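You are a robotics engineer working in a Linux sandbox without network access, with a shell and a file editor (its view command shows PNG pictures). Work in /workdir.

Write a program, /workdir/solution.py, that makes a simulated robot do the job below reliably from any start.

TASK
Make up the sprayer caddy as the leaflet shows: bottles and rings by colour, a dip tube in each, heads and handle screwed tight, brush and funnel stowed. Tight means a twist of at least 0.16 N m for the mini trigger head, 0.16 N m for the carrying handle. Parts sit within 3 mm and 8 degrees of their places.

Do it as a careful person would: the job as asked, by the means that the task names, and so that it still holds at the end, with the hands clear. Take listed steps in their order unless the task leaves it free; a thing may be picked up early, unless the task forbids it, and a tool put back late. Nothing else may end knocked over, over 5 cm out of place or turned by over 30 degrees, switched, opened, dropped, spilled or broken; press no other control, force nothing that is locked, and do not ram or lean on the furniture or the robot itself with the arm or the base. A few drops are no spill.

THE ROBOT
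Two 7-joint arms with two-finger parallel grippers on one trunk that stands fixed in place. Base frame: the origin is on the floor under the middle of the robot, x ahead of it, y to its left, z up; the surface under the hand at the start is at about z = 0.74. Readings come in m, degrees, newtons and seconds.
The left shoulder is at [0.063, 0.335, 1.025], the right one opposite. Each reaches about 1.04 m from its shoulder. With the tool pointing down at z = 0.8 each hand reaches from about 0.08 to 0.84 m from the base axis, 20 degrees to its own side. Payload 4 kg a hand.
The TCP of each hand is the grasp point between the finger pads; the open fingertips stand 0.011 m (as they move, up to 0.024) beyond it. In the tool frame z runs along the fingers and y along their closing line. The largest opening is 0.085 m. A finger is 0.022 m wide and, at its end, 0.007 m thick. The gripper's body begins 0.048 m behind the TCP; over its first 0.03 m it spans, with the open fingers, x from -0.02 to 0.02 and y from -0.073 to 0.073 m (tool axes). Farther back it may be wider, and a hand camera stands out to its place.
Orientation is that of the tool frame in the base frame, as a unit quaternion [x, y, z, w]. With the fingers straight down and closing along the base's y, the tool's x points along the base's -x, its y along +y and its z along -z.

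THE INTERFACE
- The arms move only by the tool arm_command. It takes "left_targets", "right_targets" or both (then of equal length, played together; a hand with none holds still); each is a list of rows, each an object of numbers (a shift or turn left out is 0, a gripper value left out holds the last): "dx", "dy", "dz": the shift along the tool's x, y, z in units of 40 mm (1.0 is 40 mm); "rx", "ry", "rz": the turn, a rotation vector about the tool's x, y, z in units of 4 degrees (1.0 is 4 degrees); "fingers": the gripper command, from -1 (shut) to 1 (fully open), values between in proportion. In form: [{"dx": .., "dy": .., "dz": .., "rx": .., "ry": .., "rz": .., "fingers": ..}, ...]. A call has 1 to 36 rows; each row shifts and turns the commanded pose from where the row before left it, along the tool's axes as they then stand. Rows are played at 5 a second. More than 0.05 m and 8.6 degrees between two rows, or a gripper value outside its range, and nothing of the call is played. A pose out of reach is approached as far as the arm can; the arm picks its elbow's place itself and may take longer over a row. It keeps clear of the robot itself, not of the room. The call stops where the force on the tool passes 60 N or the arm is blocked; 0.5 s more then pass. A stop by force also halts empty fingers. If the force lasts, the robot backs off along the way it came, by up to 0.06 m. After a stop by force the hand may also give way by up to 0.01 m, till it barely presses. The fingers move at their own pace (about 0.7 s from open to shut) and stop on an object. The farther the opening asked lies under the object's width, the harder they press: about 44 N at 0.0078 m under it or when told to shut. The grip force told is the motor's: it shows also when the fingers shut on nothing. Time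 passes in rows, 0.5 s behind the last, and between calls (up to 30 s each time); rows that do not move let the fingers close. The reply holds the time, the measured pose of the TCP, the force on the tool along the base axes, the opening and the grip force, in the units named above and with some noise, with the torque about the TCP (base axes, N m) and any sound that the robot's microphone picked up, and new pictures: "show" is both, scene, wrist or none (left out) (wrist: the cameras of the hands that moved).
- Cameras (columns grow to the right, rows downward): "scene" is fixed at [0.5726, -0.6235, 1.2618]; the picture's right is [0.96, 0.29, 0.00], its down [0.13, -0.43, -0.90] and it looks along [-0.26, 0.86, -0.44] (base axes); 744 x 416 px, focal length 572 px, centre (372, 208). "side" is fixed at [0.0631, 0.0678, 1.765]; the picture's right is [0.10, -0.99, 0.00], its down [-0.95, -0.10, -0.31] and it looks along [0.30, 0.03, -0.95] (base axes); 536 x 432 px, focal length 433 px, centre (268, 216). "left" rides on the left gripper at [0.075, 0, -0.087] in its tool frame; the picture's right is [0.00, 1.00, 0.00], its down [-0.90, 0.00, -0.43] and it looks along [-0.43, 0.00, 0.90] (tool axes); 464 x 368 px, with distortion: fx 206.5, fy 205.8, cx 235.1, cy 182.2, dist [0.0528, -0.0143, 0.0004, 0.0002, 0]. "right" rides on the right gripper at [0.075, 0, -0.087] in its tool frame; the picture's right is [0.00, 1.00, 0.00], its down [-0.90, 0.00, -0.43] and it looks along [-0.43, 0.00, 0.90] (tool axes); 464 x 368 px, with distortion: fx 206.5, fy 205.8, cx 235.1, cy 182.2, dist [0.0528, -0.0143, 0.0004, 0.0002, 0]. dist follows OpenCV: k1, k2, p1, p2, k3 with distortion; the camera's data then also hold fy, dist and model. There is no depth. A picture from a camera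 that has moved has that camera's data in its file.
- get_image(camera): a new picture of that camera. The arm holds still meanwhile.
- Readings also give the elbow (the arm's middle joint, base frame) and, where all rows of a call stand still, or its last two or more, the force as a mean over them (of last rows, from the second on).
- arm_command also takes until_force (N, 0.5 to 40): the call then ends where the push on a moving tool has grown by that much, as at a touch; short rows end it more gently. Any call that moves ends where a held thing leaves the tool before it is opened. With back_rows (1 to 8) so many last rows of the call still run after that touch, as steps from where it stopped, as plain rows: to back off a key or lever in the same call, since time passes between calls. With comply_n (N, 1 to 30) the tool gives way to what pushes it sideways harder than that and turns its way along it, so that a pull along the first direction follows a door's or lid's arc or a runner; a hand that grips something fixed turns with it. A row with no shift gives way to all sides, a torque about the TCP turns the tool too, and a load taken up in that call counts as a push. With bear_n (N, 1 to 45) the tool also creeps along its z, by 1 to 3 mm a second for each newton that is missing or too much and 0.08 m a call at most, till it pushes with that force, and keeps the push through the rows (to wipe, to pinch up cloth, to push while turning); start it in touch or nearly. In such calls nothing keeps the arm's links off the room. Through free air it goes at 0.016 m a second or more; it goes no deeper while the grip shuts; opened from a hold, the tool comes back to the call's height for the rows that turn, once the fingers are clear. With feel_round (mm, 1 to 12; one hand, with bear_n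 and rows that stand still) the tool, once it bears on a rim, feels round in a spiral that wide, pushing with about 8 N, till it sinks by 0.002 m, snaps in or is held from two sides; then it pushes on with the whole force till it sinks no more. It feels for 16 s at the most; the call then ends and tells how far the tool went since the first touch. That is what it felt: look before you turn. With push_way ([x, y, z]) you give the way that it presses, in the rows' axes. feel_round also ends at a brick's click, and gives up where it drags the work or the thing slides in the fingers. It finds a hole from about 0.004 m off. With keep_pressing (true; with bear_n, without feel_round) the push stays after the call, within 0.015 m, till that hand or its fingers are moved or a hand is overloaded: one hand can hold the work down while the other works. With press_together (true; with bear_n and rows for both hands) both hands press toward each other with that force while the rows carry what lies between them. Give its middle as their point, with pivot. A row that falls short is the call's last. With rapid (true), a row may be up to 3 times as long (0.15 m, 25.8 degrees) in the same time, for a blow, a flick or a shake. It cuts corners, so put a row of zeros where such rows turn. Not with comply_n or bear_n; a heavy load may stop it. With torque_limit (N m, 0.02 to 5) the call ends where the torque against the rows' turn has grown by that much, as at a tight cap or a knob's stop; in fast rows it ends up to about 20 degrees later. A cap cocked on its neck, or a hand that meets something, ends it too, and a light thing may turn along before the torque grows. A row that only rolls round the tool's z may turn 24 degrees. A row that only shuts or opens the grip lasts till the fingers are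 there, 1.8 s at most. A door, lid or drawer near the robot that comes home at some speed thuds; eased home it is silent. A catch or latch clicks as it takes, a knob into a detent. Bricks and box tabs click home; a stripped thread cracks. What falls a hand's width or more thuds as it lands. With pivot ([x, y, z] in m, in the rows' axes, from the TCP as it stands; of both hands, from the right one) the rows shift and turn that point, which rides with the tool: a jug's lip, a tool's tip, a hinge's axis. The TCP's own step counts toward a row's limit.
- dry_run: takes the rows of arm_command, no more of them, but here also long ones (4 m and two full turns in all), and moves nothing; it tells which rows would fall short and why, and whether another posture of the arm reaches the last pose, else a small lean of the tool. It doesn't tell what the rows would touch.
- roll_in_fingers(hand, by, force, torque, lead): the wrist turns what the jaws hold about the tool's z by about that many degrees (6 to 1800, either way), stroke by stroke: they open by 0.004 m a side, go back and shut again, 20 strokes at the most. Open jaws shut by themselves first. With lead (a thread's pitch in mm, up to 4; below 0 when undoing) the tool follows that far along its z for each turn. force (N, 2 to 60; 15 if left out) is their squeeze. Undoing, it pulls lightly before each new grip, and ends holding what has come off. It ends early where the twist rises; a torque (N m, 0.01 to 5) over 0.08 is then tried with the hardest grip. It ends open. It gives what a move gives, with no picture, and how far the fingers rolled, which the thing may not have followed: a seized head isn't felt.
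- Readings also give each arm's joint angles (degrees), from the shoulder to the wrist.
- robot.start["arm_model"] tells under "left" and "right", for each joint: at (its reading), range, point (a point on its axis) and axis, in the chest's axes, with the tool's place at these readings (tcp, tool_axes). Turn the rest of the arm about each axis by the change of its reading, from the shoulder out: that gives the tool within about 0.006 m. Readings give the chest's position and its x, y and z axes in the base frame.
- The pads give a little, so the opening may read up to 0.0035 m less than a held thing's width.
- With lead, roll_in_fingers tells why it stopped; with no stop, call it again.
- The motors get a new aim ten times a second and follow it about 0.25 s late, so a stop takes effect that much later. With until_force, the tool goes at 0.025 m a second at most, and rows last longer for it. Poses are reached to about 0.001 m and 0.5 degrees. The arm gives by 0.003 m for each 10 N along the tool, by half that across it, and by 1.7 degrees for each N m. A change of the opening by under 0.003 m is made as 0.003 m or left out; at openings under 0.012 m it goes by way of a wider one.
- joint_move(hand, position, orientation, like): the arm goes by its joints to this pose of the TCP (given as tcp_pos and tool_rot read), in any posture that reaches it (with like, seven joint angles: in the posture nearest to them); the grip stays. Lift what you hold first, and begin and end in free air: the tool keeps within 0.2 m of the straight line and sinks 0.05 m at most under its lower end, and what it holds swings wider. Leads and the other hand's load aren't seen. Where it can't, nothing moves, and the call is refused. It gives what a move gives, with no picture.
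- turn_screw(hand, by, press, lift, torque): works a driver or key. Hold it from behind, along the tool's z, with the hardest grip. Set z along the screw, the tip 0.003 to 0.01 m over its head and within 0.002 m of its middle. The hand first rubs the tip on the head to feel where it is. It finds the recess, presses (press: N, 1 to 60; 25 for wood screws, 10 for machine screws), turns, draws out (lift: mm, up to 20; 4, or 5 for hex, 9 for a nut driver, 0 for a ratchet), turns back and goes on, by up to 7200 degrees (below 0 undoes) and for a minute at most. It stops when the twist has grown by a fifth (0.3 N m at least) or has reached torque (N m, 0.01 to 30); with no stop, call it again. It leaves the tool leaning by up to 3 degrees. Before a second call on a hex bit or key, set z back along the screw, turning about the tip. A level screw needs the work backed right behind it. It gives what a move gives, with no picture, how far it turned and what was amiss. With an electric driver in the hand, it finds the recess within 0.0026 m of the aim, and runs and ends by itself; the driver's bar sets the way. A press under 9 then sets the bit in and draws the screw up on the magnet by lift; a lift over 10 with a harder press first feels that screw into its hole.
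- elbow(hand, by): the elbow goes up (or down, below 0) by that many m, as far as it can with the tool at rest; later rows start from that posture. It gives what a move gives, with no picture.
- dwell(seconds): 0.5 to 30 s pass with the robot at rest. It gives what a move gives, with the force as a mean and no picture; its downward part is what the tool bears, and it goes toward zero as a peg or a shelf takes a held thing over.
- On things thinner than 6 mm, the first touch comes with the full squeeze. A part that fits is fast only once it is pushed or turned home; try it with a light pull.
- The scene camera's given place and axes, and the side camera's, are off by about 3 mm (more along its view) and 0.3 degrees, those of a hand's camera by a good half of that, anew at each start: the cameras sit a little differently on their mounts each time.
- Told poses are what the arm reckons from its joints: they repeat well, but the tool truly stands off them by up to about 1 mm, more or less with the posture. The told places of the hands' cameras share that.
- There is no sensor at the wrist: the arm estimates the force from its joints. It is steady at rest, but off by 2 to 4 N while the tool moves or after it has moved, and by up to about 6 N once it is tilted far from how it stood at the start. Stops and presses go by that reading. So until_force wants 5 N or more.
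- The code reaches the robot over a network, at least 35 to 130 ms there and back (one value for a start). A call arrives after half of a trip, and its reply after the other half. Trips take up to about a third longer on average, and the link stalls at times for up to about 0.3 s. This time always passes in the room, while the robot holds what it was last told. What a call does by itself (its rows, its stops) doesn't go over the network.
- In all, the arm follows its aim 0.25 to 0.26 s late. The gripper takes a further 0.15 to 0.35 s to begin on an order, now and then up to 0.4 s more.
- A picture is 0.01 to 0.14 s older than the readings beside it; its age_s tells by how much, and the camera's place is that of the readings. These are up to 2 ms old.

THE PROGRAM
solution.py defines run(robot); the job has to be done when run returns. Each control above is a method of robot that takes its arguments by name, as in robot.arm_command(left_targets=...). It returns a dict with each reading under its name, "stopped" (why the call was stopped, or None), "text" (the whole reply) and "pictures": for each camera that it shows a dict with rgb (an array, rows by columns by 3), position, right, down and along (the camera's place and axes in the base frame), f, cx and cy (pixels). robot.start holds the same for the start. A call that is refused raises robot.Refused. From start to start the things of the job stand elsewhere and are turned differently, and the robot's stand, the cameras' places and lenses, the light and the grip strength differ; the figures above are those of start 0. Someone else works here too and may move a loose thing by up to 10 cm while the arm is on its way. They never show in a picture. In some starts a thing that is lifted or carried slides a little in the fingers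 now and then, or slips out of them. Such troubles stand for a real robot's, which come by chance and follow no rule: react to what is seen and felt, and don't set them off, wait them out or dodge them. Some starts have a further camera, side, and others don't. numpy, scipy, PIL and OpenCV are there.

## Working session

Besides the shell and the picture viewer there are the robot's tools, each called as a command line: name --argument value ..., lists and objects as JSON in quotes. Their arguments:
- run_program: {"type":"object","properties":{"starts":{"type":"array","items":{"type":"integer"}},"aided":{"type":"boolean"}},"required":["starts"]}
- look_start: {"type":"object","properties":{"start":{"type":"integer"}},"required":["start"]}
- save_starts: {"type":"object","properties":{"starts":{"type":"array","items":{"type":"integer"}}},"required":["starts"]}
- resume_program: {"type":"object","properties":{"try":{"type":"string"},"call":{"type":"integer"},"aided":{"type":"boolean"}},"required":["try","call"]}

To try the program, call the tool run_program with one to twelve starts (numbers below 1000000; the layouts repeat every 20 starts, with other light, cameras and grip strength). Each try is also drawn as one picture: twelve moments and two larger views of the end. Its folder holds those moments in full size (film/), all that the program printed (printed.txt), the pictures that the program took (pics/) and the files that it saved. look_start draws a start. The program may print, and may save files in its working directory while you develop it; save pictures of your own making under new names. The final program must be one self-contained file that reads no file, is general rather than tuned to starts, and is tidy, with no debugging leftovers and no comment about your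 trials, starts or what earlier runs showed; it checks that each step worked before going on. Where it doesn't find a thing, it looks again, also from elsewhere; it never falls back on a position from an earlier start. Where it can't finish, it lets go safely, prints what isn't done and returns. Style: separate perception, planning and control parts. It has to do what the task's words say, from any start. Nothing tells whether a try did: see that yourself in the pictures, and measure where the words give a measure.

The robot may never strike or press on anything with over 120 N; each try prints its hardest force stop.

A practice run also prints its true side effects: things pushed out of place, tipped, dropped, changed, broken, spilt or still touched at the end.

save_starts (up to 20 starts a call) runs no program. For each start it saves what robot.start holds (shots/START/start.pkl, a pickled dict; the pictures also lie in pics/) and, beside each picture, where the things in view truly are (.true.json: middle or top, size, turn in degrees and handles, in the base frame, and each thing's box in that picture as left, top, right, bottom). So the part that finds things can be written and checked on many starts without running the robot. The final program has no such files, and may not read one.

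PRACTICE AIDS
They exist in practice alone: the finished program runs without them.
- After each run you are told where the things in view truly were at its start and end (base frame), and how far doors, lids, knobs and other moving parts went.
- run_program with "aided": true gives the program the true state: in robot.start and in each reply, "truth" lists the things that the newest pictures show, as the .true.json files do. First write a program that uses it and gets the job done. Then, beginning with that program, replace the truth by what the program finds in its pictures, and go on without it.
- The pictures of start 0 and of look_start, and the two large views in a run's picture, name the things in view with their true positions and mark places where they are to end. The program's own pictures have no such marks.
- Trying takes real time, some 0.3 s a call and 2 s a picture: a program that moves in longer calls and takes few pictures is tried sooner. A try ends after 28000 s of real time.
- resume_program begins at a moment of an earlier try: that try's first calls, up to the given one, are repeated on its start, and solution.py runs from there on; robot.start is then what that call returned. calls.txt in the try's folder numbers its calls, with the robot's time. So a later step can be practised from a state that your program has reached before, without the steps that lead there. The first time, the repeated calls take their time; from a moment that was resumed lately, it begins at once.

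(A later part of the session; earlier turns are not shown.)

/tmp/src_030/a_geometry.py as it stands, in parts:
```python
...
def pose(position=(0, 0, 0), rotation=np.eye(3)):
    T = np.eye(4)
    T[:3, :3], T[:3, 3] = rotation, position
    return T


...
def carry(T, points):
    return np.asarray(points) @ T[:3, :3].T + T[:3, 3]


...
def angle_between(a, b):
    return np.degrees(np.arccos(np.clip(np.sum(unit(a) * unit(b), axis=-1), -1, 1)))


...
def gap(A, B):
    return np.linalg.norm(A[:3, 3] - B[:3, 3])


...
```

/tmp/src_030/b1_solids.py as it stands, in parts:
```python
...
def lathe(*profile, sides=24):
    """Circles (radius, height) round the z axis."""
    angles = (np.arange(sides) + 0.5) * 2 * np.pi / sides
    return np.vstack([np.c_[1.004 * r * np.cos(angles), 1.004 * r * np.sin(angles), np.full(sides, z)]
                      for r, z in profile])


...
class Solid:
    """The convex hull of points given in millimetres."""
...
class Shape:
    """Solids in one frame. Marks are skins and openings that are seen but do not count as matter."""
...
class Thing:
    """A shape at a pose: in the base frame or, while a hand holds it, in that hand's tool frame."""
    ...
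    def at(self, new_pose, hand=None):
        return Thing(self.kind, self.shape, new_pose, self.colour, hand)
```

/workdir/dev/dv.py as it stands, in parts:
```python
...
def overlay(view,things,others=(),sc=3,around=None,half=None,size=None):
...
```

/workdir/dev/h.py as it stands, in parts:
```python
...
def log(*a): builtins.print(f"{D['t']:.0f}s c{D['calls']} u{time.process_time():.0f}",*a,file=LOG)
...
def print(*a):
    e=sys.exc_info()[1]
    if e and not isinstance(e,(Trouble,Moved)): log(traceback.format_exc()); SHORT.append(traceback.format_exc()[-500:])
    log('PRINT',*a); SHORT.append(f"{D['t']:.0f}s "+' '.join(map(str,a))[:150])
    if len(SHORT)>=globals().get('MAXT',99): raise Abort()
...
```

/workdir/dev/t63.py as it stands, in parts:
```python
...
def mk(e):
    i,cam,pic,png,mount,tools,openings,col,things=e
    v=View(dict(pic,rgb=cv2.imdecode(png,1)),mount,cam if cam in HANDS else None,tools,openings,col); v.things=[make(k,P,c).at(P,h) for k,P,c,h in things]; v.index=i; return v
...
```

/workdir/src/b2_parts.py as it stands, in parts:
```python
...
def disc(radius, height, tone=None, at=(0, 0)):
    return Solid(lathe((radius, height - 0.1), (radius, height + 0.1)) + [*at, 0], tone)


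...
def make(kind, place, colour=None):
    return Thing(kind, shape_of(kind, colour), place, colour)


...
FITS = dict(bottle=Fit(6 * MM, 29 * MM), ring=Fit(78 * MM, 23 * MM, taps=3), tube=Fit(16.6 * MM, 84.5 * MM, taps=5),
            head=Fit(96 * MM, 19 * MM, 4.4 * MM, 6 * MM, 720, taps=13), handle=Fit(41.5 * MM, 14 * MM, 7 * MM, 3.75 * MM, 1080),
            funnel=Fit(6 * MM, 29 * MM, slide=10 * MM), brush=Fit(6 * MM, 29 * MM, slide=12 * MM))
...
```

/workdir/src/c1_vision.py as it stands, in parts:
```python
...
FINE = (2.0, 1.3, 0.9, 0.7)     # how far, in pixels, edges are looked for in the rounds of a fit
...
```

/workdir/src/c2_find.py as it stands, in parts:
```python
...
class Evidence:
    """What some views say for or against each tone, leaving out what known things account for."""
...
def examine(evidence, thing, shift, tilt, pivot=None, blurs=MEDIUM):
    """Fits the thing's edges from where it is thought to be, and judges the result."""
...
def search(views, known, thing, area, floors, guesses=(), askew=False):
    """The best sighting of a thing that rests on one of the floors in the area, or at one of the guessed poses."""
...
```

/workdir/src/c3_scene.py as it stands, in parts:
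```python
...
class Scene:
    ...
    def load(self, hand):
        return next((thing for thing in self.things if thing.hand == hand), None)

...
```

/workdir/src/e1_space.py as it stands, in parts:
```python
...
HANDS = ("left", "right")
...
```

```bash
cd /workdir; cat src/f1_body.py; sed -n 150,259p src/b2_parts.py
```

```text
# ======================================================================================
# Control: the robot's calls
# ======================================================================================

class Trouble(Exception):
    """A step did not go as planned."""


class Body:
    """The robot's arms, grippers and cameras, with their latest readings."""

    ROW = dict(dx=0.04, dy=0.04, dz=0.04, rx=4.0, ry=4.0, rz=4.0)     # the units of a row
    GIVE = 0.33 * MM                                                   # of the arm along the tool, for each newton

    def __init__(self, robot):
        self.robot, self.readings = robot, robot.start
        self.arms = {hand: Arm(robot.start["arm_model"][hand], robot.start) for hand in HANDS}
        self.mounts = {hand: np.eye(4) for hand in HANDS}
        self.aims = {hand: self.tool(hand) for hand in HANDS}
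        self.table_colours = {}

    def tool(self, hand):
        return pose(self.readings[f"{hand}_tcp_pos"], Rotation.from_quat(self.readings[f"{hand}_tool_rot"]).as_matrix())

    def joints(self, hand):
        return np.array(self.readings[f"{hand}_joint angles"])

    def opening(self, hand):
        return min(self.readings[f"{hand}_opening"], WIDEST)

    def twist(self, hand):
        """The torque that works against a tightening turn."""
        return self.readings[f"{hand}_torque"][2]

    def push(self, hand):
        return self.readings[f"{hand}_force"][2]

    def holds(self, hand):
        return self.readings[f"{hand}_grasp_force"] > 6 and self.opening(hand) > 0.7 * MM

    def command(self, hand, rows, **options):
        """Plays rows of any number; False if something stopped them."""
        for first in range(0, len(rows), 36):
            self.readings = self.robot.arm_command(**{f"{hand}_targets": rows[first:first + 36]}, **options)
            if self.readings["stopped"]:
                return False
        return True

    def track(self, hand, goal, pressing=False):
        """Keeps track of the commanded pose, from which the next rows count. The arm stands a little off it."""
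        tool = self.tool(hand)
        if pressing:
            self.aims[hand] = pose([*goal[:2, 3], tool[2, 3] - self.GIVE * self.push(hand)],
                                   turn(Z, heading(tool[:3, 0]) - heading(goal[:3, 0])) @ goal[:3, :3])
        elif self.readings["stopped"] or gap(goal, tool) > 1.5 * MM or turn_between(goal, tool) > 1:
            self.aims[hand] = tool
        else:
            self.aims[hand] = blend(goal, tool, 0.3)

    def play(self, hand, poses, still=0, **options):
        """Moves the tool through poses, one row each, and then waits for some rows."""
        rows, poses = [], [self.aims[hand], *poses]
        for A, B in zip(poses, poses[1:]):
            step = invert(A) @ B
            amounts = [*step[:3, 3], *np.degrees(rotation_vector(step[:3, :3]))]
            rows.append({name: float(amount / size) for (name, size), amount in zip(self.ROW.items(), amounts)})
        arrived = self.command(hand, rows + [dict(dx=0.0)] * still, **options)
        self.track(hand, poses[-1], "bear_n" in options)
        return arrived

    def move(self, hand, *stops, step=0.045, **options):
        """Moves the tool in straight lines through the stops."""
        poses = [T for A, B in zip([self.aims[hand], *stops], stops) for T in line(A, B, step)]
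        return self.play(hand, poses, **options)

    def move_joints(self, hand, poses, postures):
        """Moves the arm by its joints. A way that the robot refuses is halved, since rows would let the elbow stray."""
        goal, half = poses[-1], len(poses) // 2
        try:
            self.readings = self.robot.joint_move(hand=hand, position=goal[:3, 3].tolist(), like=postures[-1].tolist(),
                                                  orientation=Rotation.from_matrix(goal[:3, :3]).as_quat().tolist())
        except self.robot.Refused:
            if half < 2:
                return self.move(hand, *poses)
            return self.move_joints(hand, poses[:half], postures[:half]) and self.move_joints(hand, poses[half:], postures[half:])
        self.track(hand, goal)
        return not self.readings["stopped"]

    def grip(self, hand, opening):
        self.command(hand, [dict(fingers=float(np.clip(2 * opening / WIDEST - 1, -1, 1)))])

    def rest(self, hand):
        self.play(hand, [], still=2)

    def relax(self, hand):
        """Ends a push or a twist."""
        self.move(hand, self.tool(hand))

    def view(self, camera, picture):
        view = View(picture, self.mounts.get(camera, np.eye(4)), camera if camera in HANDS else None,
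                    {hand: self.tool(hand) for hand in HANDS}, {hand: self.opening(hand) for hand in HANDS},
                    self.table_colours.get(camera))
        self.table_colours[camera] = view.table_colour
        return view

    def look(self, camera):
        return self.view(camera, self.robot.get_image(camera=camera)["pictures"][camera])

    def calibrate(self, hand, views):
        """Corrects the hand camera's place, also in the views that are given."""
        error = mount_error(views)
        self.mounts[hand] = self.mounts[hand] @ error
        return error
    depth: float            # how far it goes in from the mouth
    slack: float = 6 * MM   # nothing can hold it up this near to the end of that way
    thread: float = 0.0     # how much farther a thread draws it down
    winding: float = 0.0    # and the angle that this takes
    slide: float = 0.0      # the last of the way, which it slides by itself where a hand has no room
    taps: int = 7           # how often it may be tried at the mouth before its seat in the fingers is in doubt


ON_BOTTLE = ("ring", "tube", "head")
FITS = dict(bottle=Fit(6 * MM, 29 * MM), ring=Fit(78 * MM, 23 * MM, taps=3), tube=Fit(16.6 * MM, 84.5 * MM, taps=5),
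            head=Fit(96 * MM, 19 * MM, 4.4 * MM, 6 * MM, 720, taps=13), handle=Fit(41.5 * MM, 14 * MM, 7 * MM, 3.75 * MM, 1080),
            funnel=Fit(6 * MM, 29 * MM, slide=10 * MM), brush=Fit(6 * MM, 29 * MM, slide=12 * MM))


@dataclass(eq=False)
class Slot:
    """A place in the made-up caddy."""
    kind: str
    pocket: str = None
    part: Thing = None      # what has been put there
    spin: float = 0.0       # the part's turn against the caddy
    wound: float = 0.0      # how far it has been turned along its thread
    done: bool = False
    failures: float = 0.0

    @property
    def fit(self):
        return FITS[self.kind]

    @property
    def colour(self):
        return self.pocket if self.kind in ("bottle", "ring") else None

    @property
    def height(self):
        return self.fit.height + FITS["bottle"].height * (self.kind in ON_BOTTLE)

    @property
    def to_go(self):
        """The turn that is left to the end of the thread."""
        return self.fit.winding - self.wound

    @property
    def sunk(self):
        """How far the thread has drawn the part down."""
        return self.fit.thread and self.fit.thread * min(1.0, round(self.wound / self.fit.winding, 1))

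    @property
    def spot(self):
        return np.array(POCKETS.get(self.pocket) or dict(brush=BRUSH_HOLE, funnel=FUNNEL_HOLE).get(self.kind, (0, 0))) * MM

    @property
    def name(self):
        return f"{self.kind} at the {self.pocket} pocket" if self.pocket else self.kind


# The hand, in its tool frame.

WIDEST = 0.085
CAMERA = pose([0.075, 0, -0.0874], turn(Y, -25.45) @ turn(Z, 90))


def fingertip(opening):
    """How far the fingertips stand beyond the TCP; they swing forward as the fingers close."""
    return np.sqrt(0.0575 ** 2 - (opening / 2 - 0.0057) ** 2) - 0.033


def pinch_point(opening):
    """The point about which a held part turns when it slides in the fingers."""
    return (fingertip(opening) - 5 * MM) * Z


@lru_cache(maxsize=8)
def pads_shape(opening):
    """The finger ends as the hand's own camera sees them."""
    tip, inner = fingertip(opening) / MM, opening / MM / 2 + 0.8
    arc = [(6.2 + 5.2 * np.cos(a), tip - 5.2 + 5.2 * np.sin(a)) for a in np.radians([0, 30, 60, 90])]
    outline = [(side * x, z) for side in (1, -1) for x, z in [(11.4, tip - 37.8)] + arc]
    rubber, plate = (np.array([(x, inner + y, z) for x, z in outline for y in ys]) for ys in ((0, 0.9), (0.9, 6)))
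    back = np.array([(x, inner + y, tip - z) for x in (-8.2, 8.2) for y, z in ((6, 7), (12.1, 11), (12.1, 37.8), (6, 37.8))])
    return Shape([Solid(points * [1, side, 1], tone) for side in (1, -1)
                  for points, tone in ((rubber, "dark"), (plate, None), (back, "dark"))])


@lru_cache(maxsize=24)
def hand_shape(opening, whole=True):
    """Fingers, links and palm; the whole hand also has the camera, its fittings, the wrist and a margin round the links."""
    tip, inner = fingertip(opening) / MM, opening / MM / 2
    crank = 0.8 * (1 - opening / WIDEST)
    knee = (30.6 + 31.5 * np.cos(crank) + 4.1 * np.sin(crank), -83.5 + 31.5 * np.sin(crank) - 4.1 * np.cos(crank))

    def link(start, end, radius, half):
        return np.vstack([lathe((radius, -half), (radius, half), sides=8)[:, [2, 0, 1]] + [0, *joint]
                          for joint in (start, end)])

    knuckle, heel = (inner + 8, tip - 44.5), (inner + 25.5, tip - 51)
    finger = [box((-11, 11), (inner, inner + 7.2), (tip - 37.5, tip)),
              np.vstack([box((-8, 8), [inner + 7.2], (tip - 44, tip - 6.5)), box((-8, 8), [inner + 13], (tip - 44, tip - 11))]),
              link(knuckle, heel, 7, 13.5), link(heel, knee, *((9, 13.5) if whole else (7, 7))),
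              link((30.6, -83.5), knee, *((10, 13.5) if whole else (8, 8))),
              link((13.2, -77.5), knuckle, 6, 19.5)]
    blocks = [points * [1, side, 1] for points in finger for side in (1, -1)]
    blocks.append(np.vstack([box((-18, 18), (-20, 20), [-48]), box((-30, 30), (-42, 42), (-75, -100))]))
    if whole:
        blocks += [lathe((41, -100), (47, -160), (47, -290), sides=12), box((-57, -30), (-16, 16), (-83, -127)),
                   mirrored((66, 14, -92), (84, 14, -83), (98, 14, -110), (81, 14, -121), (40, 8, -125)),
                   box((40, 92), (-46, 46), (-150, -185))]
    return Shape([Solid(points, "black") for points in blocks])
```

```bash
cd /workdir; ls runs/031_start42 runs/031_start42/film; grep -h "inspect brush\|inspect funnel" runs/031_*/log.txt | cut -c1-110; grep -h " in: brush" runs/031_*/log.txt | cut -c1-130; grep -n "def brush_shape" -A6 src/b2_parts.py; ls start0 start0/pics; cat shots/0/pics/*right*.true.json 2>/dev/null | head -c 1500
```

```text
runs/031_start42:
calls.txt
cp
film
film.png
log.txt
ov
pics
printed.txt
solution.py
views.pkl

runs/031_start42/film:
00_0s.png
01_61s.png
02_159s.png
03_244s.png
04_357s.png
05_615s.png
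06_717s.png
07_901s.png
08_1022s.png
09_1237s.png
10_1533s.png
11_1614s.png
1521s c853 u103  inspect funnel True m0.41 s0.88 d[-0.3  0.1  1. ] r[-0.1  0.4  0.3]  v154 ov176
1574s c885 u109  inspect brush True m-0.09 s0.83 d[-0.6 -1.7  2.3] r[-1.5  1.1 -0.1]  v161 ov184
1645s c1017 u117  inspect funnel True m0.39 s0.82 d[-0.1 -1.4  1.6] r[-0.2 -0.3 -0.2]  v173 ov197
1696s c1049 u123  inspect brush True m-0.09 s0.79 d[-0.2  0.   3.1] r[-0.6  1.  -0.1]  v180 ov205
1678s c959 u111  inspect funnel True m0.18 s0.79 d[0.4 0.  1. ] r[ 0.4 -0.2 -0. ]  v174 ov190
1732s c993 u116  inspect brush False m0.25 s0.78 d[0.2 0.  4.8] r[ 1.1  1.  -0.1]  v181 ov198
1748s c1009 u117  inspect brush True m0.35 s0.75 d[ 0.4 -0.7 -0.9] r[-0.3 -0.1 -0. ]  v184 ov199
1820s c1069 u131  inspect funnel True m0.37 s0.86 d[0.2 0.6 0.1] r[ 0.5  0.1 -0.2]  v195 ov192
1870s c1101 u138  inspect brush True m-0.06 s0.81 d[0.2 0.2 2.5] r[ 0.6 -0.9 -0.1]  v202 ov200
1460s c852 u125  inspect funnel True m0.40 s0.87 d[ 0.2 -0.8  0.6] r[-0.2 -0.  -0.2]  v155 ov176
1507s c884 u130  inspect brush True m-0.05 s0.81 d[1.3 0.4 2. ] r[ 0.9 -1.4 -0.2]  v162 ov184
1475s c843 u108  inspect funnel True m0.18 s0.82 d[-0.4 -1.8  0.9] r[-1.4  0.5  0.1]  v152 ov175
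1526s c876 u114  inspect brush False m0.05 s0.75 d[-0.5 -1.   4. ] r[-1.6  1.2 -0.1]  v159 ov183
1536s c887 u114  inspect brush True m0.12 s0.73 d[-0.3 -0.1 -0.7] r[-0.3  0.1  0.2]  v162 ov184
1418s c844 u110  inspect funnel True m0.41 s0.88 d[-0.6  0.1  1.5] r[ 0.   0.3 -0.1]  v158 ov182
1466s c880 u116  inspect brush True m0.01 s0.85 d[ 0.8 -0.1  2.2] r[ 0.9 -1.1  0.3]  v167 ov193
1544s c868 u118  inspect funnel True m0.28 s0.69 d[ 0.6 -0.2  0.1] r[-0.9 -0.7  0.1]  v160 ov182
1598s c900 u124  inspect brush False m-0.01 s0.86 d[ 0.6 -0.7  4.4] r[-1.   0.2 -0.3]  v167 ov190
1610s c911 u124  inspect brush True m0.19 s0.65 d[ 0.6 -1.1 -0. ] r[-0.6 -0.6  0.1]  v170 ov191
1509s c857 u108  inspect funnel True m0.34 s0.87 d[-0.7 -0.1  1.4] r[ 0.3 -0.1  0.1]  v155 ov177
1558s c891 u113  inspect brush True m0.14 s0.78 d[ 0.4 -0.5  3.3] r[ 0.9  0.8 -0.1]  v162 ov185
1847s c1113 u207  inspect funnel True m0.39 s0.65 d[-1.3  1.6 -0.5] r[0.6 0.7 0.2]  v227 ov240
1897s c1142 u214  inspect brush True m0.06 s0.86 d[ 0.4 -0.2  2.2] r[0.2 0.6 0.1]  v234 ov248
1568s c880 u108  in: brush True calls 2 d[ 0.2 -0.5 -0.1] r[-0.1 -0.1  0. ] seat [0.6184 0.1125 0.758 ]
1691s c1044 u123  in: brush True calls 2 d[-0.2 -0.1  0.4] r[ 0.1 -0.1  0.2] seat [0.5425 0.1026 0.758 ]
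1726s c988 u116  in: brush True calls 2 d[ 1.4 -1.1  2.2] r[-0.1  0.4  0.3] seat [0.6618 0.0958 0.758 ]
1864s c1096 u138  in: brush True calls 2 d[ 0.   0.3 -0.7] r[-0.1  0.2  0.1] seat [0.5828 0.1262 0.758 ]
1502s c879 u129  in: brush True calls 2 d[ 0.3  0.1 -0.2] r[ 0.1  0.1 -0.1] seat [0.5927 0.1928 0.758 ]
1520s c871 u114  in: brush True calls 2 d[-0.5  0.3  0.7] r[-0.  -0.2 -0.1] seat [0.4984 0.1853 0.758 ]
1461s c875 u116  in: brush True calls 2 d[-0.1 -0.4  0.6] r[ 0.3  0.1 -0. ] seat [0.599  0.2328 0.758 ]
1593s c895 u124  in: brush True calls 2 d[-0.1 -0.7  0.1] r[-0.2  0.   0.1] seat [0.6387 0.1528 0.758 ]
1552s c886 u113  in: brush True calls 2 d[ 0.6 -1.1  0.4] r[0.4 0.3 0.2] seat [0.5928 0.1498 0.758 ]
1891s c1137 u213  in: brush True calls 2 d[ 0.1  0.2 -0.3] r[-0.3 -0.   0.2] seat [0.489  0.1786 0.758 ]
38:def brush_shape(_):
39-    return Shape([Solid(lathe((5.9, 0), (5.9, 64)), "teal"), Solid(lathe((7.5, 64), (7.5, 100)))],
40-                 [disc(7.3, 100, "white")], 4.5)
41-
42-
43-def funnel_shape(_):
44-    return Shape([Solid(lathe((4.2, 0), (4.3, 32.4), sides=16), "orange"),
start0:
pics

start0/pics:
000_left.json
000_left.png
000_right.json
000_right.png
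000_scene.json
000_scene.png
000_side.json
000_side.png
{"time_s": 0.0, "things": [{"name": "sprayer caddy", "centre": [0.434, 0.188, 0.765], "size": [0.176, 0.176, 0.05], "yaw": -93.0, "tilt": 0, "foot_top_z": [0.74, 0.79], "box": [284, 107, 407, 203]}, {"name": "blue square bottle", "centre": [0.281, 0.458, 0.79], "size": [0.042, 0.042, 0.101], "yaw": 3.0, "tilt": 0, "foot_top_z": [0.74, 0.841]}, {"name": "blue neck ring", "centre": [0.299, 0.25, 0.744], "size": [0.033, 0.033, 0.009], "yaw": 65.0, "tilt": 0, "foot_top_z": [0.74, 0.749], "box": [377, 68, 401, 91]}, {"name": "dip tube", "centre": [0.505, -0.152, 0.799], "size": [0.02, 0.02, 0.098], "yaw": 85.0, "tilt": 0, "foot_top_z": [0.75, 0.848], "box": [150, 188, 171, 214]}, {"name": "red square bottle", "centre": [0.335, 0.344, 0.79], "size": [0.042, 0.042, 0.101], "yaw": -74.0, "tilt": 0, "foot_top_z": [0.74, 0.841], "box": [422, 86, 471, 123]}, {"name": "red neck ring", "centre": [0.246, 0.369, 0.744], "size": [0.033, 0.033, 0.009], "yaw": 121.0, "tilt": 0, "foot_top_z": [0.74, 0.749], "box": [464, 33, 472, 53]}, {"name": "dip tube", "centre": [0.469, -0.149, 0.799], "size": [0.02, 0.02, 0.098], "yaw": 85.0, "tilt": 0, "foot_top_z": [0.75, 0.848], "box": [148, 173, 171, 199]}, {"name": "yellow square bottle", "centre": [0.456, 0.36, 0.79], "size": [0.042, 0.042, 0.101], "yaw": -153.0, "tilt": 0, "foot_top_z": [0.74, 0.841], "box": [406, 154, 470, 193]}, {"name": "yellow neck ring", "centre": [0.251, 0.103, 0.744], "size": [0.033, 0.033, 0.009], "yaw": 88.0, "tilt": 0, "foo
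```

```bash
cd /workdir; cat > dev/t65.py <<'E'
from t63 import mk
from cp import *
import re
res={'ring':[],'tube':[]}
for d in sorted(glob.glob('/workdir/runs/03[01]_*')):
    want={}
    for l in open(d+'/log.txt'):
        m=re.search(r' inspect (ring|tube) at the (\w+) .* v(\d+)',l)
        if m: want[int(m.group(3))]=m.group(1),m.group(2)
    f=open(d+'/views.pkl','rb')
    while True:
        try: e=pickle.load(f)
        except EOFError: break
        if e[0] in want and e[1] in HANDS:
            kind,col=want[e[0]]; v=mk(e); T=v.things
            b=next(t for t in T if t.kind=='bottle' and t.colour==col)
            seat=b.pose@pose([0,0,FITS['tube'].height]); others=[t for t in T if not(t.kind=='tube' and gap(t.pose,seat)<.005)]
            tube=make('tube',seat); s=examine(Evidence([v],others),tube,(1.5,1.5,2),(1.5,1.5,2))
            s0=examine(Evidence([v],[t for t in others if t is not b]),b.at(b.pose),(1,1,.7),(.01,.01,1.5))
            top=carry(seat,[0,0,.098]); ang=angle_between(v.eye-top,Z)
            res[kind].append((s.support,s.match,ang,np.linalg.norm(v.eye-top),s.edges,s0.support))
for k,r in res.items():
    r=np.array(r); print(k,len(r)); print(np.percentile(r,[0,5,25,50,75,95,100],axis=0).round(2))
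E
python3 dev/t65.py
```

```text
ring 80
[[ 0.26 -0.49 19.96  0.14 58.    0.51]
 [ 0.34 -0.26 30.79  0.14 61.95  0.57]
 [ 0.48 -0.17 31.45  0.14 64.    0.67]
 [ 0.54 -0.12 32.2   0.14 69.    0.69]
 [ 0.57 -0.08 33.56  0.14 71.    0.72]
 [ 0.63 -0.05 43.05  0.15 75.    0.77]
 [ 0.68 -0.03 43.44  0.15 75.    0.79]]
tube 83
[[ 0.34 -0.56 18.12  0.16 51.    0.44]
 [ 0.45 -0.46 26.85  0.16 54.    0.49]
 [ 0.54 -0.22 38.09  0.16 55.    0.54]
 [ 0.62 -0.16 38.86  0.16 55.    0.57]
 [ 0.68 -0.11 39.21  0.17 56.    0.59]
 [ 0.74 -0.07 48.66  0.17 58.    0.64]
 [ 0.8  -0.04 51.55  0.19 77.    0.71]]
```

```bash
cd /workdir; cat > dev/t66.py <<'E'
from t63 import mk
from cp import *
import re
res={'ring':[],'tube':[]}; ims={'ring':[],'tube':[]}
for d in sorted(glob.glob('/workdir/runs/029_*')+glob.glob('/workdir/runs/03[01]_*')):
    want={}
    for l in open(d+'/log.txt'):
        m=re.search(r' inspect (ring|tube) at the (\w+) .* v(\d+)',l)
        if m: want[int(m.group(3))]=m.group(1),m.group(2)
    f=open(d+'/views.pkl','rb')
    while True:
        try: e=pickle.load(f)
        except EOFError: break
        if e[0] in want and e[1] in HANDS:
            kind,col=want[e[0]]; v=mk(e); T=v.things
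            b=next(t for t in T if t.kind=='bottle' and t.colour==col)
            seat=b.pose@pose([0,0,FITS['tube'].height])
            res[kind].append((d,e,col))
            ims[kind].append(overlay(v,[],[],4,carry(seat,[0,0,.085]),.03,120))
pickle.dump(res,open('/workdir/dev/tubes.pkl','wb'))
rows=[np.hstack(ims[k][i:i+120:8][:14]) for i in (0,3,5) for k in ims]
cv2.imwrite('/workdir/v/m.png',np.vstack(rows)[...,::-1])
E
python3 dev/t66.py
```

```text
(no output)
```

View /workdir/v/m.png

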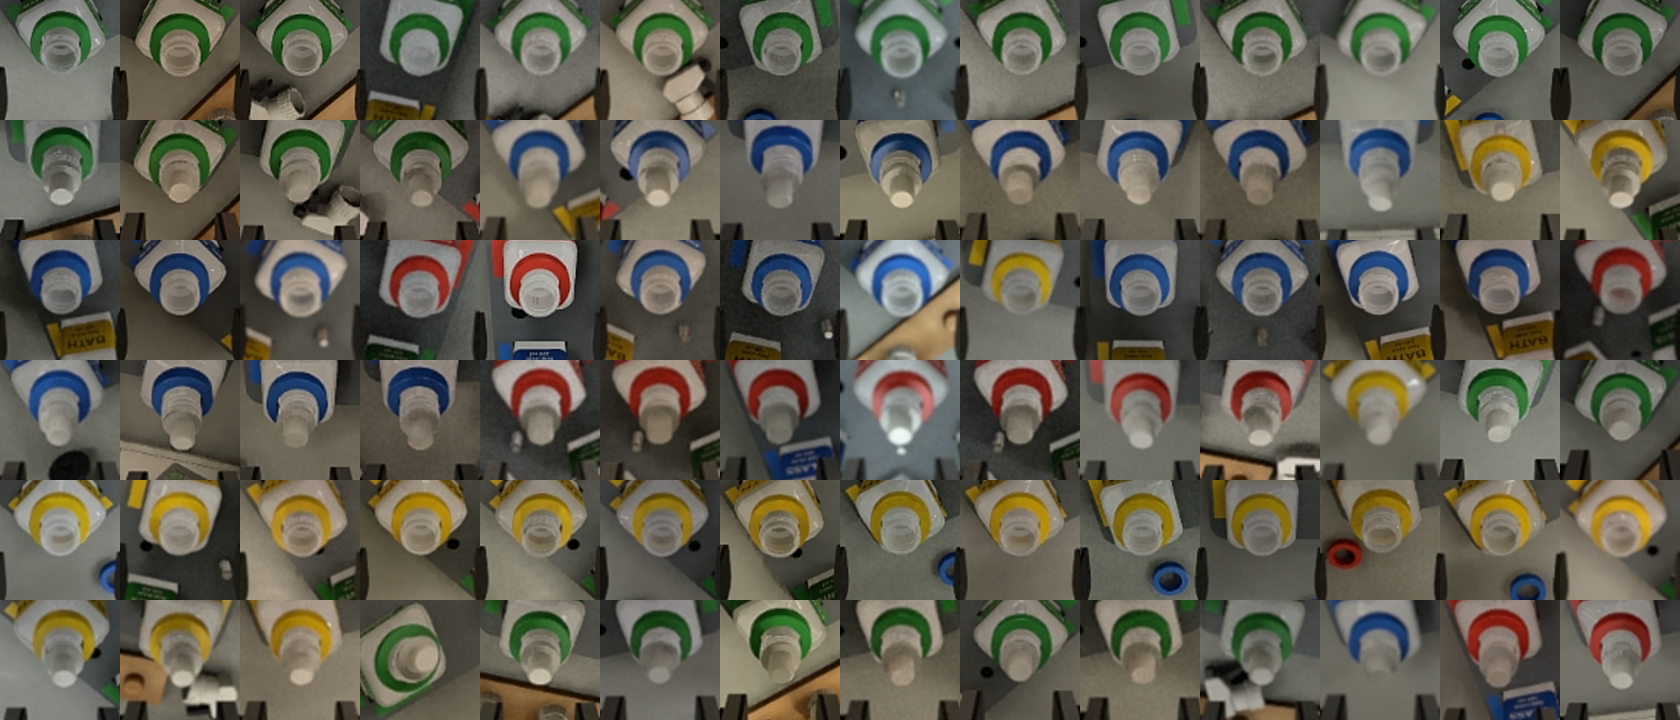

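```bash
cd /workdir; cat > dev/t67.py <<'E'
from t63 import mk
from cp import *
res=pickle.load(open('/workdir/dev/tubes.pkl','rb'))
stub=Shape([Solid(lathe((6, 86), (5.8, 97), (5, 98)), "white")],spacing=3.5)
mouth=Shape([Solid(lathe((9.7, 84), (9.7, 84.4)), "milky")],[disc(7.5,84.4)],3.5)
for k,cs in res.items():
    R=[]
    for d,e,col in cs:
        v=mk(e); T=v.things
        b=next(t for t in T if t.kind=='bottle' and t.colour==col)
        seat=b.pose@pose([0,0,FITS['tube'].height]); others=[t for t in T if not(t.kind=='tube' and gap(t.pose,seat)<.005)]
        ev=Evidence([v],others)
        s=examine(ev,Thing('tube',stub,seat),(1,1,.5),.01,blurs=FINE)
        m=examine(ev,Thing('tube',mouth,seat),(1,1,.5),.01,blurs=FINE)
        R.append((s.support,s.edges,m.support,m.edges,s.support-m.support,gap(s.thing.pose,seat)*1e3))
    R=np.array(R); print(k,len(R)); print(np.percentile(R,[0,2,5,25,50,75,95,98,100],axis=0).round(2))
E
python3 dev/t67.py
```

```text
ring 116
[[ 0.15 24.    0.34 68.   -0.58  0.56]
 [ 0.16 25.    0.37 69.   -0.55  1.01]
 [ 0.18 25.    0.4  70.75 -0.47  1.26]
 [ 0.3  26.    0.61 73.   -0.37  2.16]
 [ 0.37 26.    0.66 76.   -0.29  2.94]
 [ 0.44 26.    0.72 77.   -0.22  3.27]
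 [ 0.52 27.    0.8  78.25 -0.02  3.82]
 [ 0.54 27.    0.83 79.   -0.    3.89]
 [ 0.55 27.    0.87 80.   -0.    4.71]]
tube 120
[[ 0.18 21.    0.18 48.   -0.29  0.07]
 [ 0.34 22.    0.28 57.   -0.14  0.16]
 [ 0.36 22.    0.32 59.   -0.1   0.24]
 [ 0.45 22.75  0.4  65.   -0.02  0.57]
 [ 0.52 23.    0.45 67.    0.06  1.07]
 [ 0.57 23.    0.51 68.    0.13  1.67]
 [ 0.68 24.    0.6  70.    0.27  2.23]
 [ 0.71 24.    0.64 74.62  0.3   2.54]
 [ 0.74 28.    0.71 85.    0.31  2.78]]
```

```bash
cd /workdir; cat dev/taps.py | head -30; for k in head ring tube bottle handle; do echo "== $k"; python3 dev/taps.py 031 $k | cut -c1-150; done 2>&1 | head -120
```

```text
import re,sys,glob
kind=sys.argv[2]
for f in sorted(glob.glob(f'/workdir/runs/{sys.argv[1]}*/log.txt')):
    zs=[];on=False;loads=[]
    for l in open(f):
        if ' FIT '+kind in l: on=True; zs=[]; loads=[]
        if on and ' load ' in l: m=re.search(r's(0\.\d+) d\[.*?\] r\[(.*?)\] \[(.*?)\]',l); loads.append((m.group(1),m.group(3).split(),'S'*('SLID' in l)))
        if on and "until_force': 7.0" in l: zs.append([float(x) for x in re.search(r"\} \[(.*?)\]",l).group(1).split()])
        if on and ' in: '+kind in l:
            d=[float(x) for x in re.search(r'd\[(.*?)\]',l).group(1).split()]; ok='True' in l
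            z0=zs[-1][2]*1000-(d[2] if ok else d[2]-2)
            print(f.split('/')[3],l.split()[0],ok,' '.join(f'{z[2]*1000-z0:.1f}' for z in zs),'| xy',d[:2],loads[-1] if loads else '',end=''); on=False
            if not ok or kind not in('head','handle'): print()
        if ' tight '+kind in l: print('  ',l.split('turned')[1].split()[0])
        elif 'PRINT' in l and ('does not get' in l or 'lost its' in l or 'turn' in l): print('  ',l.strip()[:90])
== head
031_start34 722s True 7.9 5.7 1.3 | xy [0.6, 0.2] ('0.81', ['4.', '-1.5', '52.2'], 'S')   741
031_start34 876s True 0.5 | xy [0.1, 0.1] ('0.70', ['-0.2', '-0.', '53.4'], '')   749
031_start34 1038s True 1.3 | xy [-0.6, 0.0] ('0.79', ['2.7', '-1.2', '51.6'], 'S')   749
031_start34 1180s True 7.9 3.1 | xy [-0.5, 1.6] ('0.77', ['-0.2', '-0.2', '53.2'], '')   749
031_start35 706s False 25.6 25.5 25.6 25.6 25.4 25.6 27.3 27.3 27.3 26.9 27.5 25.5 25.7 | xy [1.4, 0.3] ('0.74', ['6.5', '-1.6', '51.'], 'S')
031_start35 743s True 5.6 6.7 7.3 6.5 7.2 0.5 | xy [-0.6, -1.4] ('0.76', ['4.7', '-1.1', '52.7'], '')   749
031_start35 946s False 27.5 27.2 27.4 27.6 27.3 27.4 27.3 27.4 27.3 27.2 27.3 27.1 27.5 | xy [1.5, -0.6] ('0.67', ['9.', '-2.2', '49.3'], '')
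031_start35 964s True -0.3 | xy [0.3, 0.4] ('0.66', ['1.1', '-0.9', '51.'], '')   745
031_start35 1148s True 5.1 5.1 0.0 | xy [0.5, -0.0] ('0.79', ['1.5', '1.6', '49.8'], '')   717
031_start35 1318s True 7.7 7.0 7.7 7.5 7.8 7.5 7.2 0.7 | xy [-0.8, 2.7] ('0.68', ['-0.', '-1.', '53.'], '')   721
031_start37 788s True 7.7 6.1 7.8 5.8 6.3 5.9 6.1 6.0 1.2 | xy [0.2, -1.6] ('0.80', ['-0.9', '0.8', '53.7'], 'S')   717
031_start37 919s True 7.4 0.6 | xy [-0.8, 0.8] ('0.81', ['1.7', '1.3', '54.6'], 'S')   744
031_start37 1103s True 5.8 7.6 5.5 5.7 0.7 | xy [0.2, -0.2] ('0.82', ['3.1', '1.2', '52.8'], 'S')   741
031_start37 1327s True 6.8 5.7 0.6 | xy [-0.2, -0.8] ('0.71', ['1.6', '0.7', '55.1'], '')   734
031_start38 723s True 0.6 | xy [0.3, 0.5] ('0.70', ['-2.7', '2.1', '53.2'], 'S')   742
031_start38 893s True 4.5 4.8 4.6 -0.3 | xy [-1.2, 0.2] ('0.76', ['0.5', '-0.3', '53.8'], '')   753
031_start38 1057s True 6.1 7.9 6.1 1.1 | xy [-0.9, 0.1] ('0.81', ['-0.', '-0.4', '52.'], '')   749
031_start39 633s True 0.5 | xy [0.0, 0.3] ('0.73', ['0.', '0.8', '54.4'], '')   742
031_start39 766s True 0.2 | xy [0.5, -0.1] ('0.76', ['-0.7', '-0.6', '53.3'], '')   742
031_start39 883s True 0.1 | xy [-0.3, 0.5] ('0.69', ['-0.7', '0.7', '53.6'], '')   728
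031_start39 1055s True -0.1 | xy [0.7, 0.2] ('0.80', ['-0.8', '-1.', '55.'], 'S')   757
031_start40 733s True 7.6 7.8 6.1 5.1 5.4 6.0 1.2 | xy [-0.8, 1.0] ('0.82', ['-5.3', '-1.2', '54.7'], '')   742
031_start40 866s True 0.6 | xy [-0.5, -0.2] ('0.77', ['0.2', '1.3', '53.9'], 'S')   749
031_start40 996s True 5.4 0.4 | xy [-0.6, 0.2] ('0.85', ['0.', '-0.9', '52.9'], '')   721
031_start40 1146s True 5.7 0.8 | xy [-1.0, 0.5] ('0.74', ['1.1', '1.2', '52.5'], '')   753
031_start41 611s True 0.5 | xy [0.5, -0.7] ('0.82', ['0.2', '1.1', '53.'], '')   746
031_start41 787s True 6.0 1.3 | xy [-0.9, 1.0] ('0.81', ['-1.2', '1.', '52.9'], '')   737
031_start41 929s True 7.4 5.1 5.1 0.6 | xy [-0.4, -0.1] ('0.73', ['0.1', '1.2', '53.4'], '')   742
031_start41 1058s True 7.3 0.5 | xy [-0.7, 0.7] ('0.78', ['-0.4', '1.', '53.3'], 'S')   717
031_start42 777s True 1.0 | xy [-0.1, -0.3] ('0.74', ['2.4', '-0.8', '48.4'], '')   745
031_start42 909s True 0.5 | xy [-0.0, 0.2] ('0.69', ['-1.6', '-1.5', '53.8'], 'S')   717
031_start42 1049s True 5.5 7.3 7.3 5.6 5.4 0.3 | xy [-0.7, 0.8] ('0.64', ['-1.', '-0.1', '53.5'], 'S')   721
031_start42 1178s True 0.5 | xy [0.1, 0.2] ('0.60', ['3.5', '-0.7', '52.4'], 'S')   736
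031_start43 698s True 1.3 | xy [-0.5, -0.0] ('0.83', ['2.4', '1.5', '51.7'], 'S')   749
031_start43 827s True 0.0 | xy [-0.0, 0.3] ('0.78', ['-0.6', '1.2', '53.7'], 'S')   721
031_start43 969s True 5.8 7.4 6.0 0.7 | xy [-0.8, -0.8] ('0.67', ['-0.2', '-0.5', '53.6'], '')   717
031_start43 1116s True 0.5 | xy [0.5, 0.2] ('0.66', ['0.', '0.7', '53.8'], '')   746
031_start44 1099s True 6.4 6.4 6.6 6.5 6.5 6.4 6.5 -0.7 | xy [-1.2, 2.5] ('0.63', ['1.9', '-0.3', '52.6'], 'S')   753
031_start44 1279s True 5.5 0.8 | xy [0.1, 0.1] ('0.77', ['0.4', '0.5', '52.8'], 'S')   750
031_start44 1467s True 5.4 5.7 5.5 5.6 5.4 0.4 | xy [-0.7, -1.0] ('0.72', ['-0.5', '0.1', '53.8'], '')   753
== ring
031_start34 301s True 0.2 | xy [0.8, 0.1] ('0.86', ['0.3', '-0.4', '25.6'], '')
031_start34 348s True 0.2 | xy [0.8, -0.7] ('0.89', ['0.2', '-0.2', '24.7'], '')
031_start34 394s True 0.4 | xy [0.6, 0.3] ('0.92', ['0.1', '-0.4', '25.5'], '')
031_start34 440s True -0.4 | xy [0.8, -0.4] ('0.87', ['-0.3', '-0.6', '25.1'], '')
031_start35 297s True -0.7 | xy [1.0, 0.7] ('0.89', ['-0.4', '0.3', '25.9'], '')
031_start35 341s True -0.4 | xy [0.7, -0.2] ('0.87', ['-1.1', '0.4', '25.5'], '')
031_start35 384s True 0.1 | xy [-0.0, 0.3] ('0.90', ['-0.5', '-0.2', '25.5'], '')
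031_start35 422s True 0.2 | xy [0.5, 0.8] ('0.96', ['-0.1', '0.1', '24.5'], '')
031_start37 301s True -0.1 | xy [0.3, -0.3] ('0.89', ['-0.2', '-0.', '24.8'], '')
031_start37 341s True 0.2 | xy [0.4, -0.3] ('0.88', ['-0.2', '0.3', '25.7'], '')
031_start37 426s True 0.1 | xy [0.7, -0.3] ('0.88', ['-0.1', '0.2', '25.3'], '')
031_start37 470s True 0.2 | xy [0.8, 0.1] ('0.89', ['-0.8', '0.', '25.5'], '')
031_start38 292s True -0.1 | xy [0.2, 0.5] ('0.90', ['-1.2', '0.2', '25.3'], '')
031_start38 329s True -0.1 | xy [0.6, 0.2] ('0.86', ['-0.8', '0.1', '25.3'], '')
031_start38 366s True -0.2 | xy [0.6, 0.4] ('0.80', ['-1.', '-0.1', '25.8'], '')
031_start38 412s True -0.3 | xy [0.6, -0.1] ('0.89', ['-1.', '0.3', '25.2'], '')
031_start39 295s True -0.2 | xy [0.7, 0.8] ('0.91', ['-0.5', '0.1', '25.'], '')
031_start39 339s True 0.0 | xy [-0.5, -0.6] ('0.85', ['4.', '0.2', '27.1'], '')
031_start39 377s True -0.1 | xy [-0.2, 0.1] ('0.81', ['4.4', '0.4', '26.7'], '')
031_start39 416s True 0.1 | xy [0.5, 0.3] ('0.87', ['3.6', '0.3', '27.3'], '')
031_start40 303s True 0.3 | xy [-0.0, 0.9] ('0.88', ['-0.1', '-0.4', '25.'], '')
031_start40 351s True -0.2 | xy [0.0, -0.3] ('0.86', ['3.9', '-0.1', '26.3'], '')
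031_start40 397s True 0.4 | xy [0.5, 0.6] ('0.88', ['-4.4', '0.4', '26.7'], '')
031_start40 442s True -0.1 | xy [0.3, 0.3] ('0.83', ['4.6', '0.', '26.'], '')
031_start41 289s True 0.2 | xy [0.2, 0.1] ('0.88', ['4.2', '-0.5', '26.2'], '')
031_start41 326s True -0.3 | xy [0.9, -0.3] ('0.85', ['0.4', '-0.2', '25.8'], '')
031_start41 366s True 0.1 | xy [-0.1, 0.5] ('0.84', ['3.3', '-0.5', '26.1'], '')
031_start41 404s True 0.1 | xy [0.7, 0.6] ('0.84', ['4.', '-0.1', '26.6'], '')
031_start42 317s True -0.2 | xy [1.0, 0.9] ('0.87', ['0.8', '-0.4', '25.2'], '')
031_start42 364s True 0.1 | xy [0.4, -0.5] ('0.85', ['-1.3', '0.3', '25.6'], '')
031_start42 448s True -0.2 | xy [0.4, -0.3] ('0.84', ['-0.8', '0.1', '25.6'], '')
031_start42 491s True -0.3 | xy [0.4, -0.4] ('0.79', ['3.8', '0.3', '26.6'], '')
031_start43 305s True 0.2 | xy [0.9, -0.6] ('0.88', ['-0.8', '0.', '24.9'], '')
031_start43 351s True -1.0 | xy [-0.3, -0.1] ('0.88', ['0.3', '0.6', '25.6'], '')
031_start43 396s True 0.4 | xy [-0.3, 0.1] ('0.82', ['3.7', '-0.1', '26.9'], '')
031_start43 436s True -0.1 | xy [0.3, -0.5] ('0.84', ['3.4', '-0.2', '27.2'], '')
031_start44 346s False 21.7 16.6 16.7 | xy [-0.2, 0.7] ('0.81', ['3.7', '0.', '26.9'], '')
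031_start44 421s True 0.2 | xy [0.7, -1.0] ('0.70', ['0.2', '-0.', '25.5'], '')
031_start44 462s True -0.1 | xy [-0.4, 0.3] ('0.78', ['4.2', '0.2', '27.1'], '')
031_start44 507s True -0.1 | xy [0.1, 0.9] ('0.93', ['-0.9', '0.', '25.5'], '')
031_start44 555s True 22.6 -0.3 | xy [0.3, -0.6] ('0.78', ['0.2', '0.2', '26.5'], '')
== tube
031_start34 488s True 0.0 | xy [1.0, -0.7] ('0.79', ['22.8', '-0.2', '111.7'], '')
031_start34 533s True -0.2 | xy [-0.2, 0.3] ('0.81', ['23.3', '-0.', '111.5'], '')
031_start34 576s True -0.3 | xy [-0.3, 0.1] ('0.84', ['22.3', '0.', '112.1'], '')
031_start34 624s True -1.7 | xy [0.1, 0.5] ('0.86', ['23.7', '1.3', '113.3'], '')
031_start35 464s True -0.1 | xy [0.7, 0.5] ('0.73', ['23.5', '-0.3', '111.5'], '')
031_start35 506s True 0.2 | xy [-0.1, 1.4] ('0.83', ['23.6', '1.1', '111.7'], '')
031_start35 547s True 1.2 | xy [-0.3, 1.2] ('0.75', ['23.2', '1.', '111.4'], '')
031_start35 590s True 1.1 | xy [0.1, -0.3] ('0.64', ['23.3', '0.2', '111.5'], '')
031_start37 519s True 0.3 | xy [-0.2, 1.4] ('0.75', ['23.', '0.4', '111.9'], '')
031_start37 566s True 1.1 | xy [-0.7, 1.3] ('0.79', ['22.5', '-0.9', '111.2'], '')
031_start37 611s True 1.3 | xy [0.3, -0.8] ('0.68', ['23.3', '0.6', '109.8'], '')
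031_start37 653s True 0.9 | xy [0.6, 0.9] ('0.65', ['42.7', '-0.6', '105.5'], '')
031_start38 459s True 1.0 | xy [1.9, 0.3] ('0.50', ['22.8', '0.3', '111.6'], '')
031_start38 500s True 1.1 | xy [0.6, -0.7] ('0.77', ['23.1', '-0.4', '111.1'], '')
031_start38 542s True 0.5 | xy [0.5, -0.2] ('0.82', ['23.2', '-0.2', '111.'], '')
031_start38 585s True -0.5 | xy [0.1, 0.0] ('0.58', ['22.1', '0.4', '111.5'], '')
031_start39 459s True 0.6 | xy [0.4, -0.9] ('0.81', ['0.1', '0.3', '112.'], '')
031_start39 500s True 0.1 | xy [0.0, -0.3] ('0.72', ['-0.5', '0.', '111.9'], '')
031_start39 544s True 0.0 | xy [0.8, -1.3] ('0.83', ['22.3', '0.9', '111.4'], '')
031_start39 584s True 1.3 | xy [-0.0, -0.6] ('0.81', ['23.1', '0.5', '111.1'], '')
031_start40 492s True -0.5 | xy [1.0, 0.8] ('0.69', ['23.9', '0.2', '111.6'], '')
031_start40 541s True 0.0 | xy [1.0, 0.6] ('0.80', ['23.1', '0.5', '111.3'], '')
031_start40 588s True 2.3 | xy [0.5, -0.2] ('0.85', ['23.3', '-0.', '110.5'], '')
031_start40 631s True 0.4 | xy [1.1, -0.3] ('0.84', ['23.2', '1.1', '111.4'], '')
031_start41 447s True 0.6 | xy [1.0, -0.4] ('0.76', ['23.4', '0.3', '111.'], '')
031_start41 490s True 1.4 | xy [0.5, -0.5] ('0.76', ['22.', '1.5', '111.8'], '')
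031_start41 532s True 1.8 | xy [0.9, 0.0] ('0.77', ['21.1', '-1.1', '111.7'], '')
031_start41 574s True 1.0 | xy [0.4, 1.0] ('0.73', ['21.5', '0.7', '111.3'], '')
031_start42 539s True -1.4 | xy [1.0, 0.4] ('0.84', ['-0.3', '-0.5', '111.6'], '')
031_start42 591s True 2.0 | xy [-0.7, -1.2] ('0.71', ['23.3', '-1.2', '107.7'], '')
031_start42 645s True 0.5 | xy [0.6, 0.8] ('0.83', ['23.4', '-0.3', '112.6'], 'S')
031_start42 688s True 0.7 | xy [1.1, 1.8] ('0.76', ['42.3', '-0.1', '105.5'], '')
031_start43 486s True 0.2 | xy [0.6, -0.4] ('0.67', ['20.9', '-1.3', '111.9'], '')
031_start43 532s True 0.5 | xy [1.4, 0.1] ('0.69', ['0.1', '-0.2', '112.3'], '')
031_start43 574s True 0.9 | xy [1.8, 0.6] ('0.77', ['23.2', '0.8', '111.7'], '')
031_start43 616s True 1.6 | xy [0.7, -0.8] ('0.66', ['22.5', '1.', '111.'], '')
```

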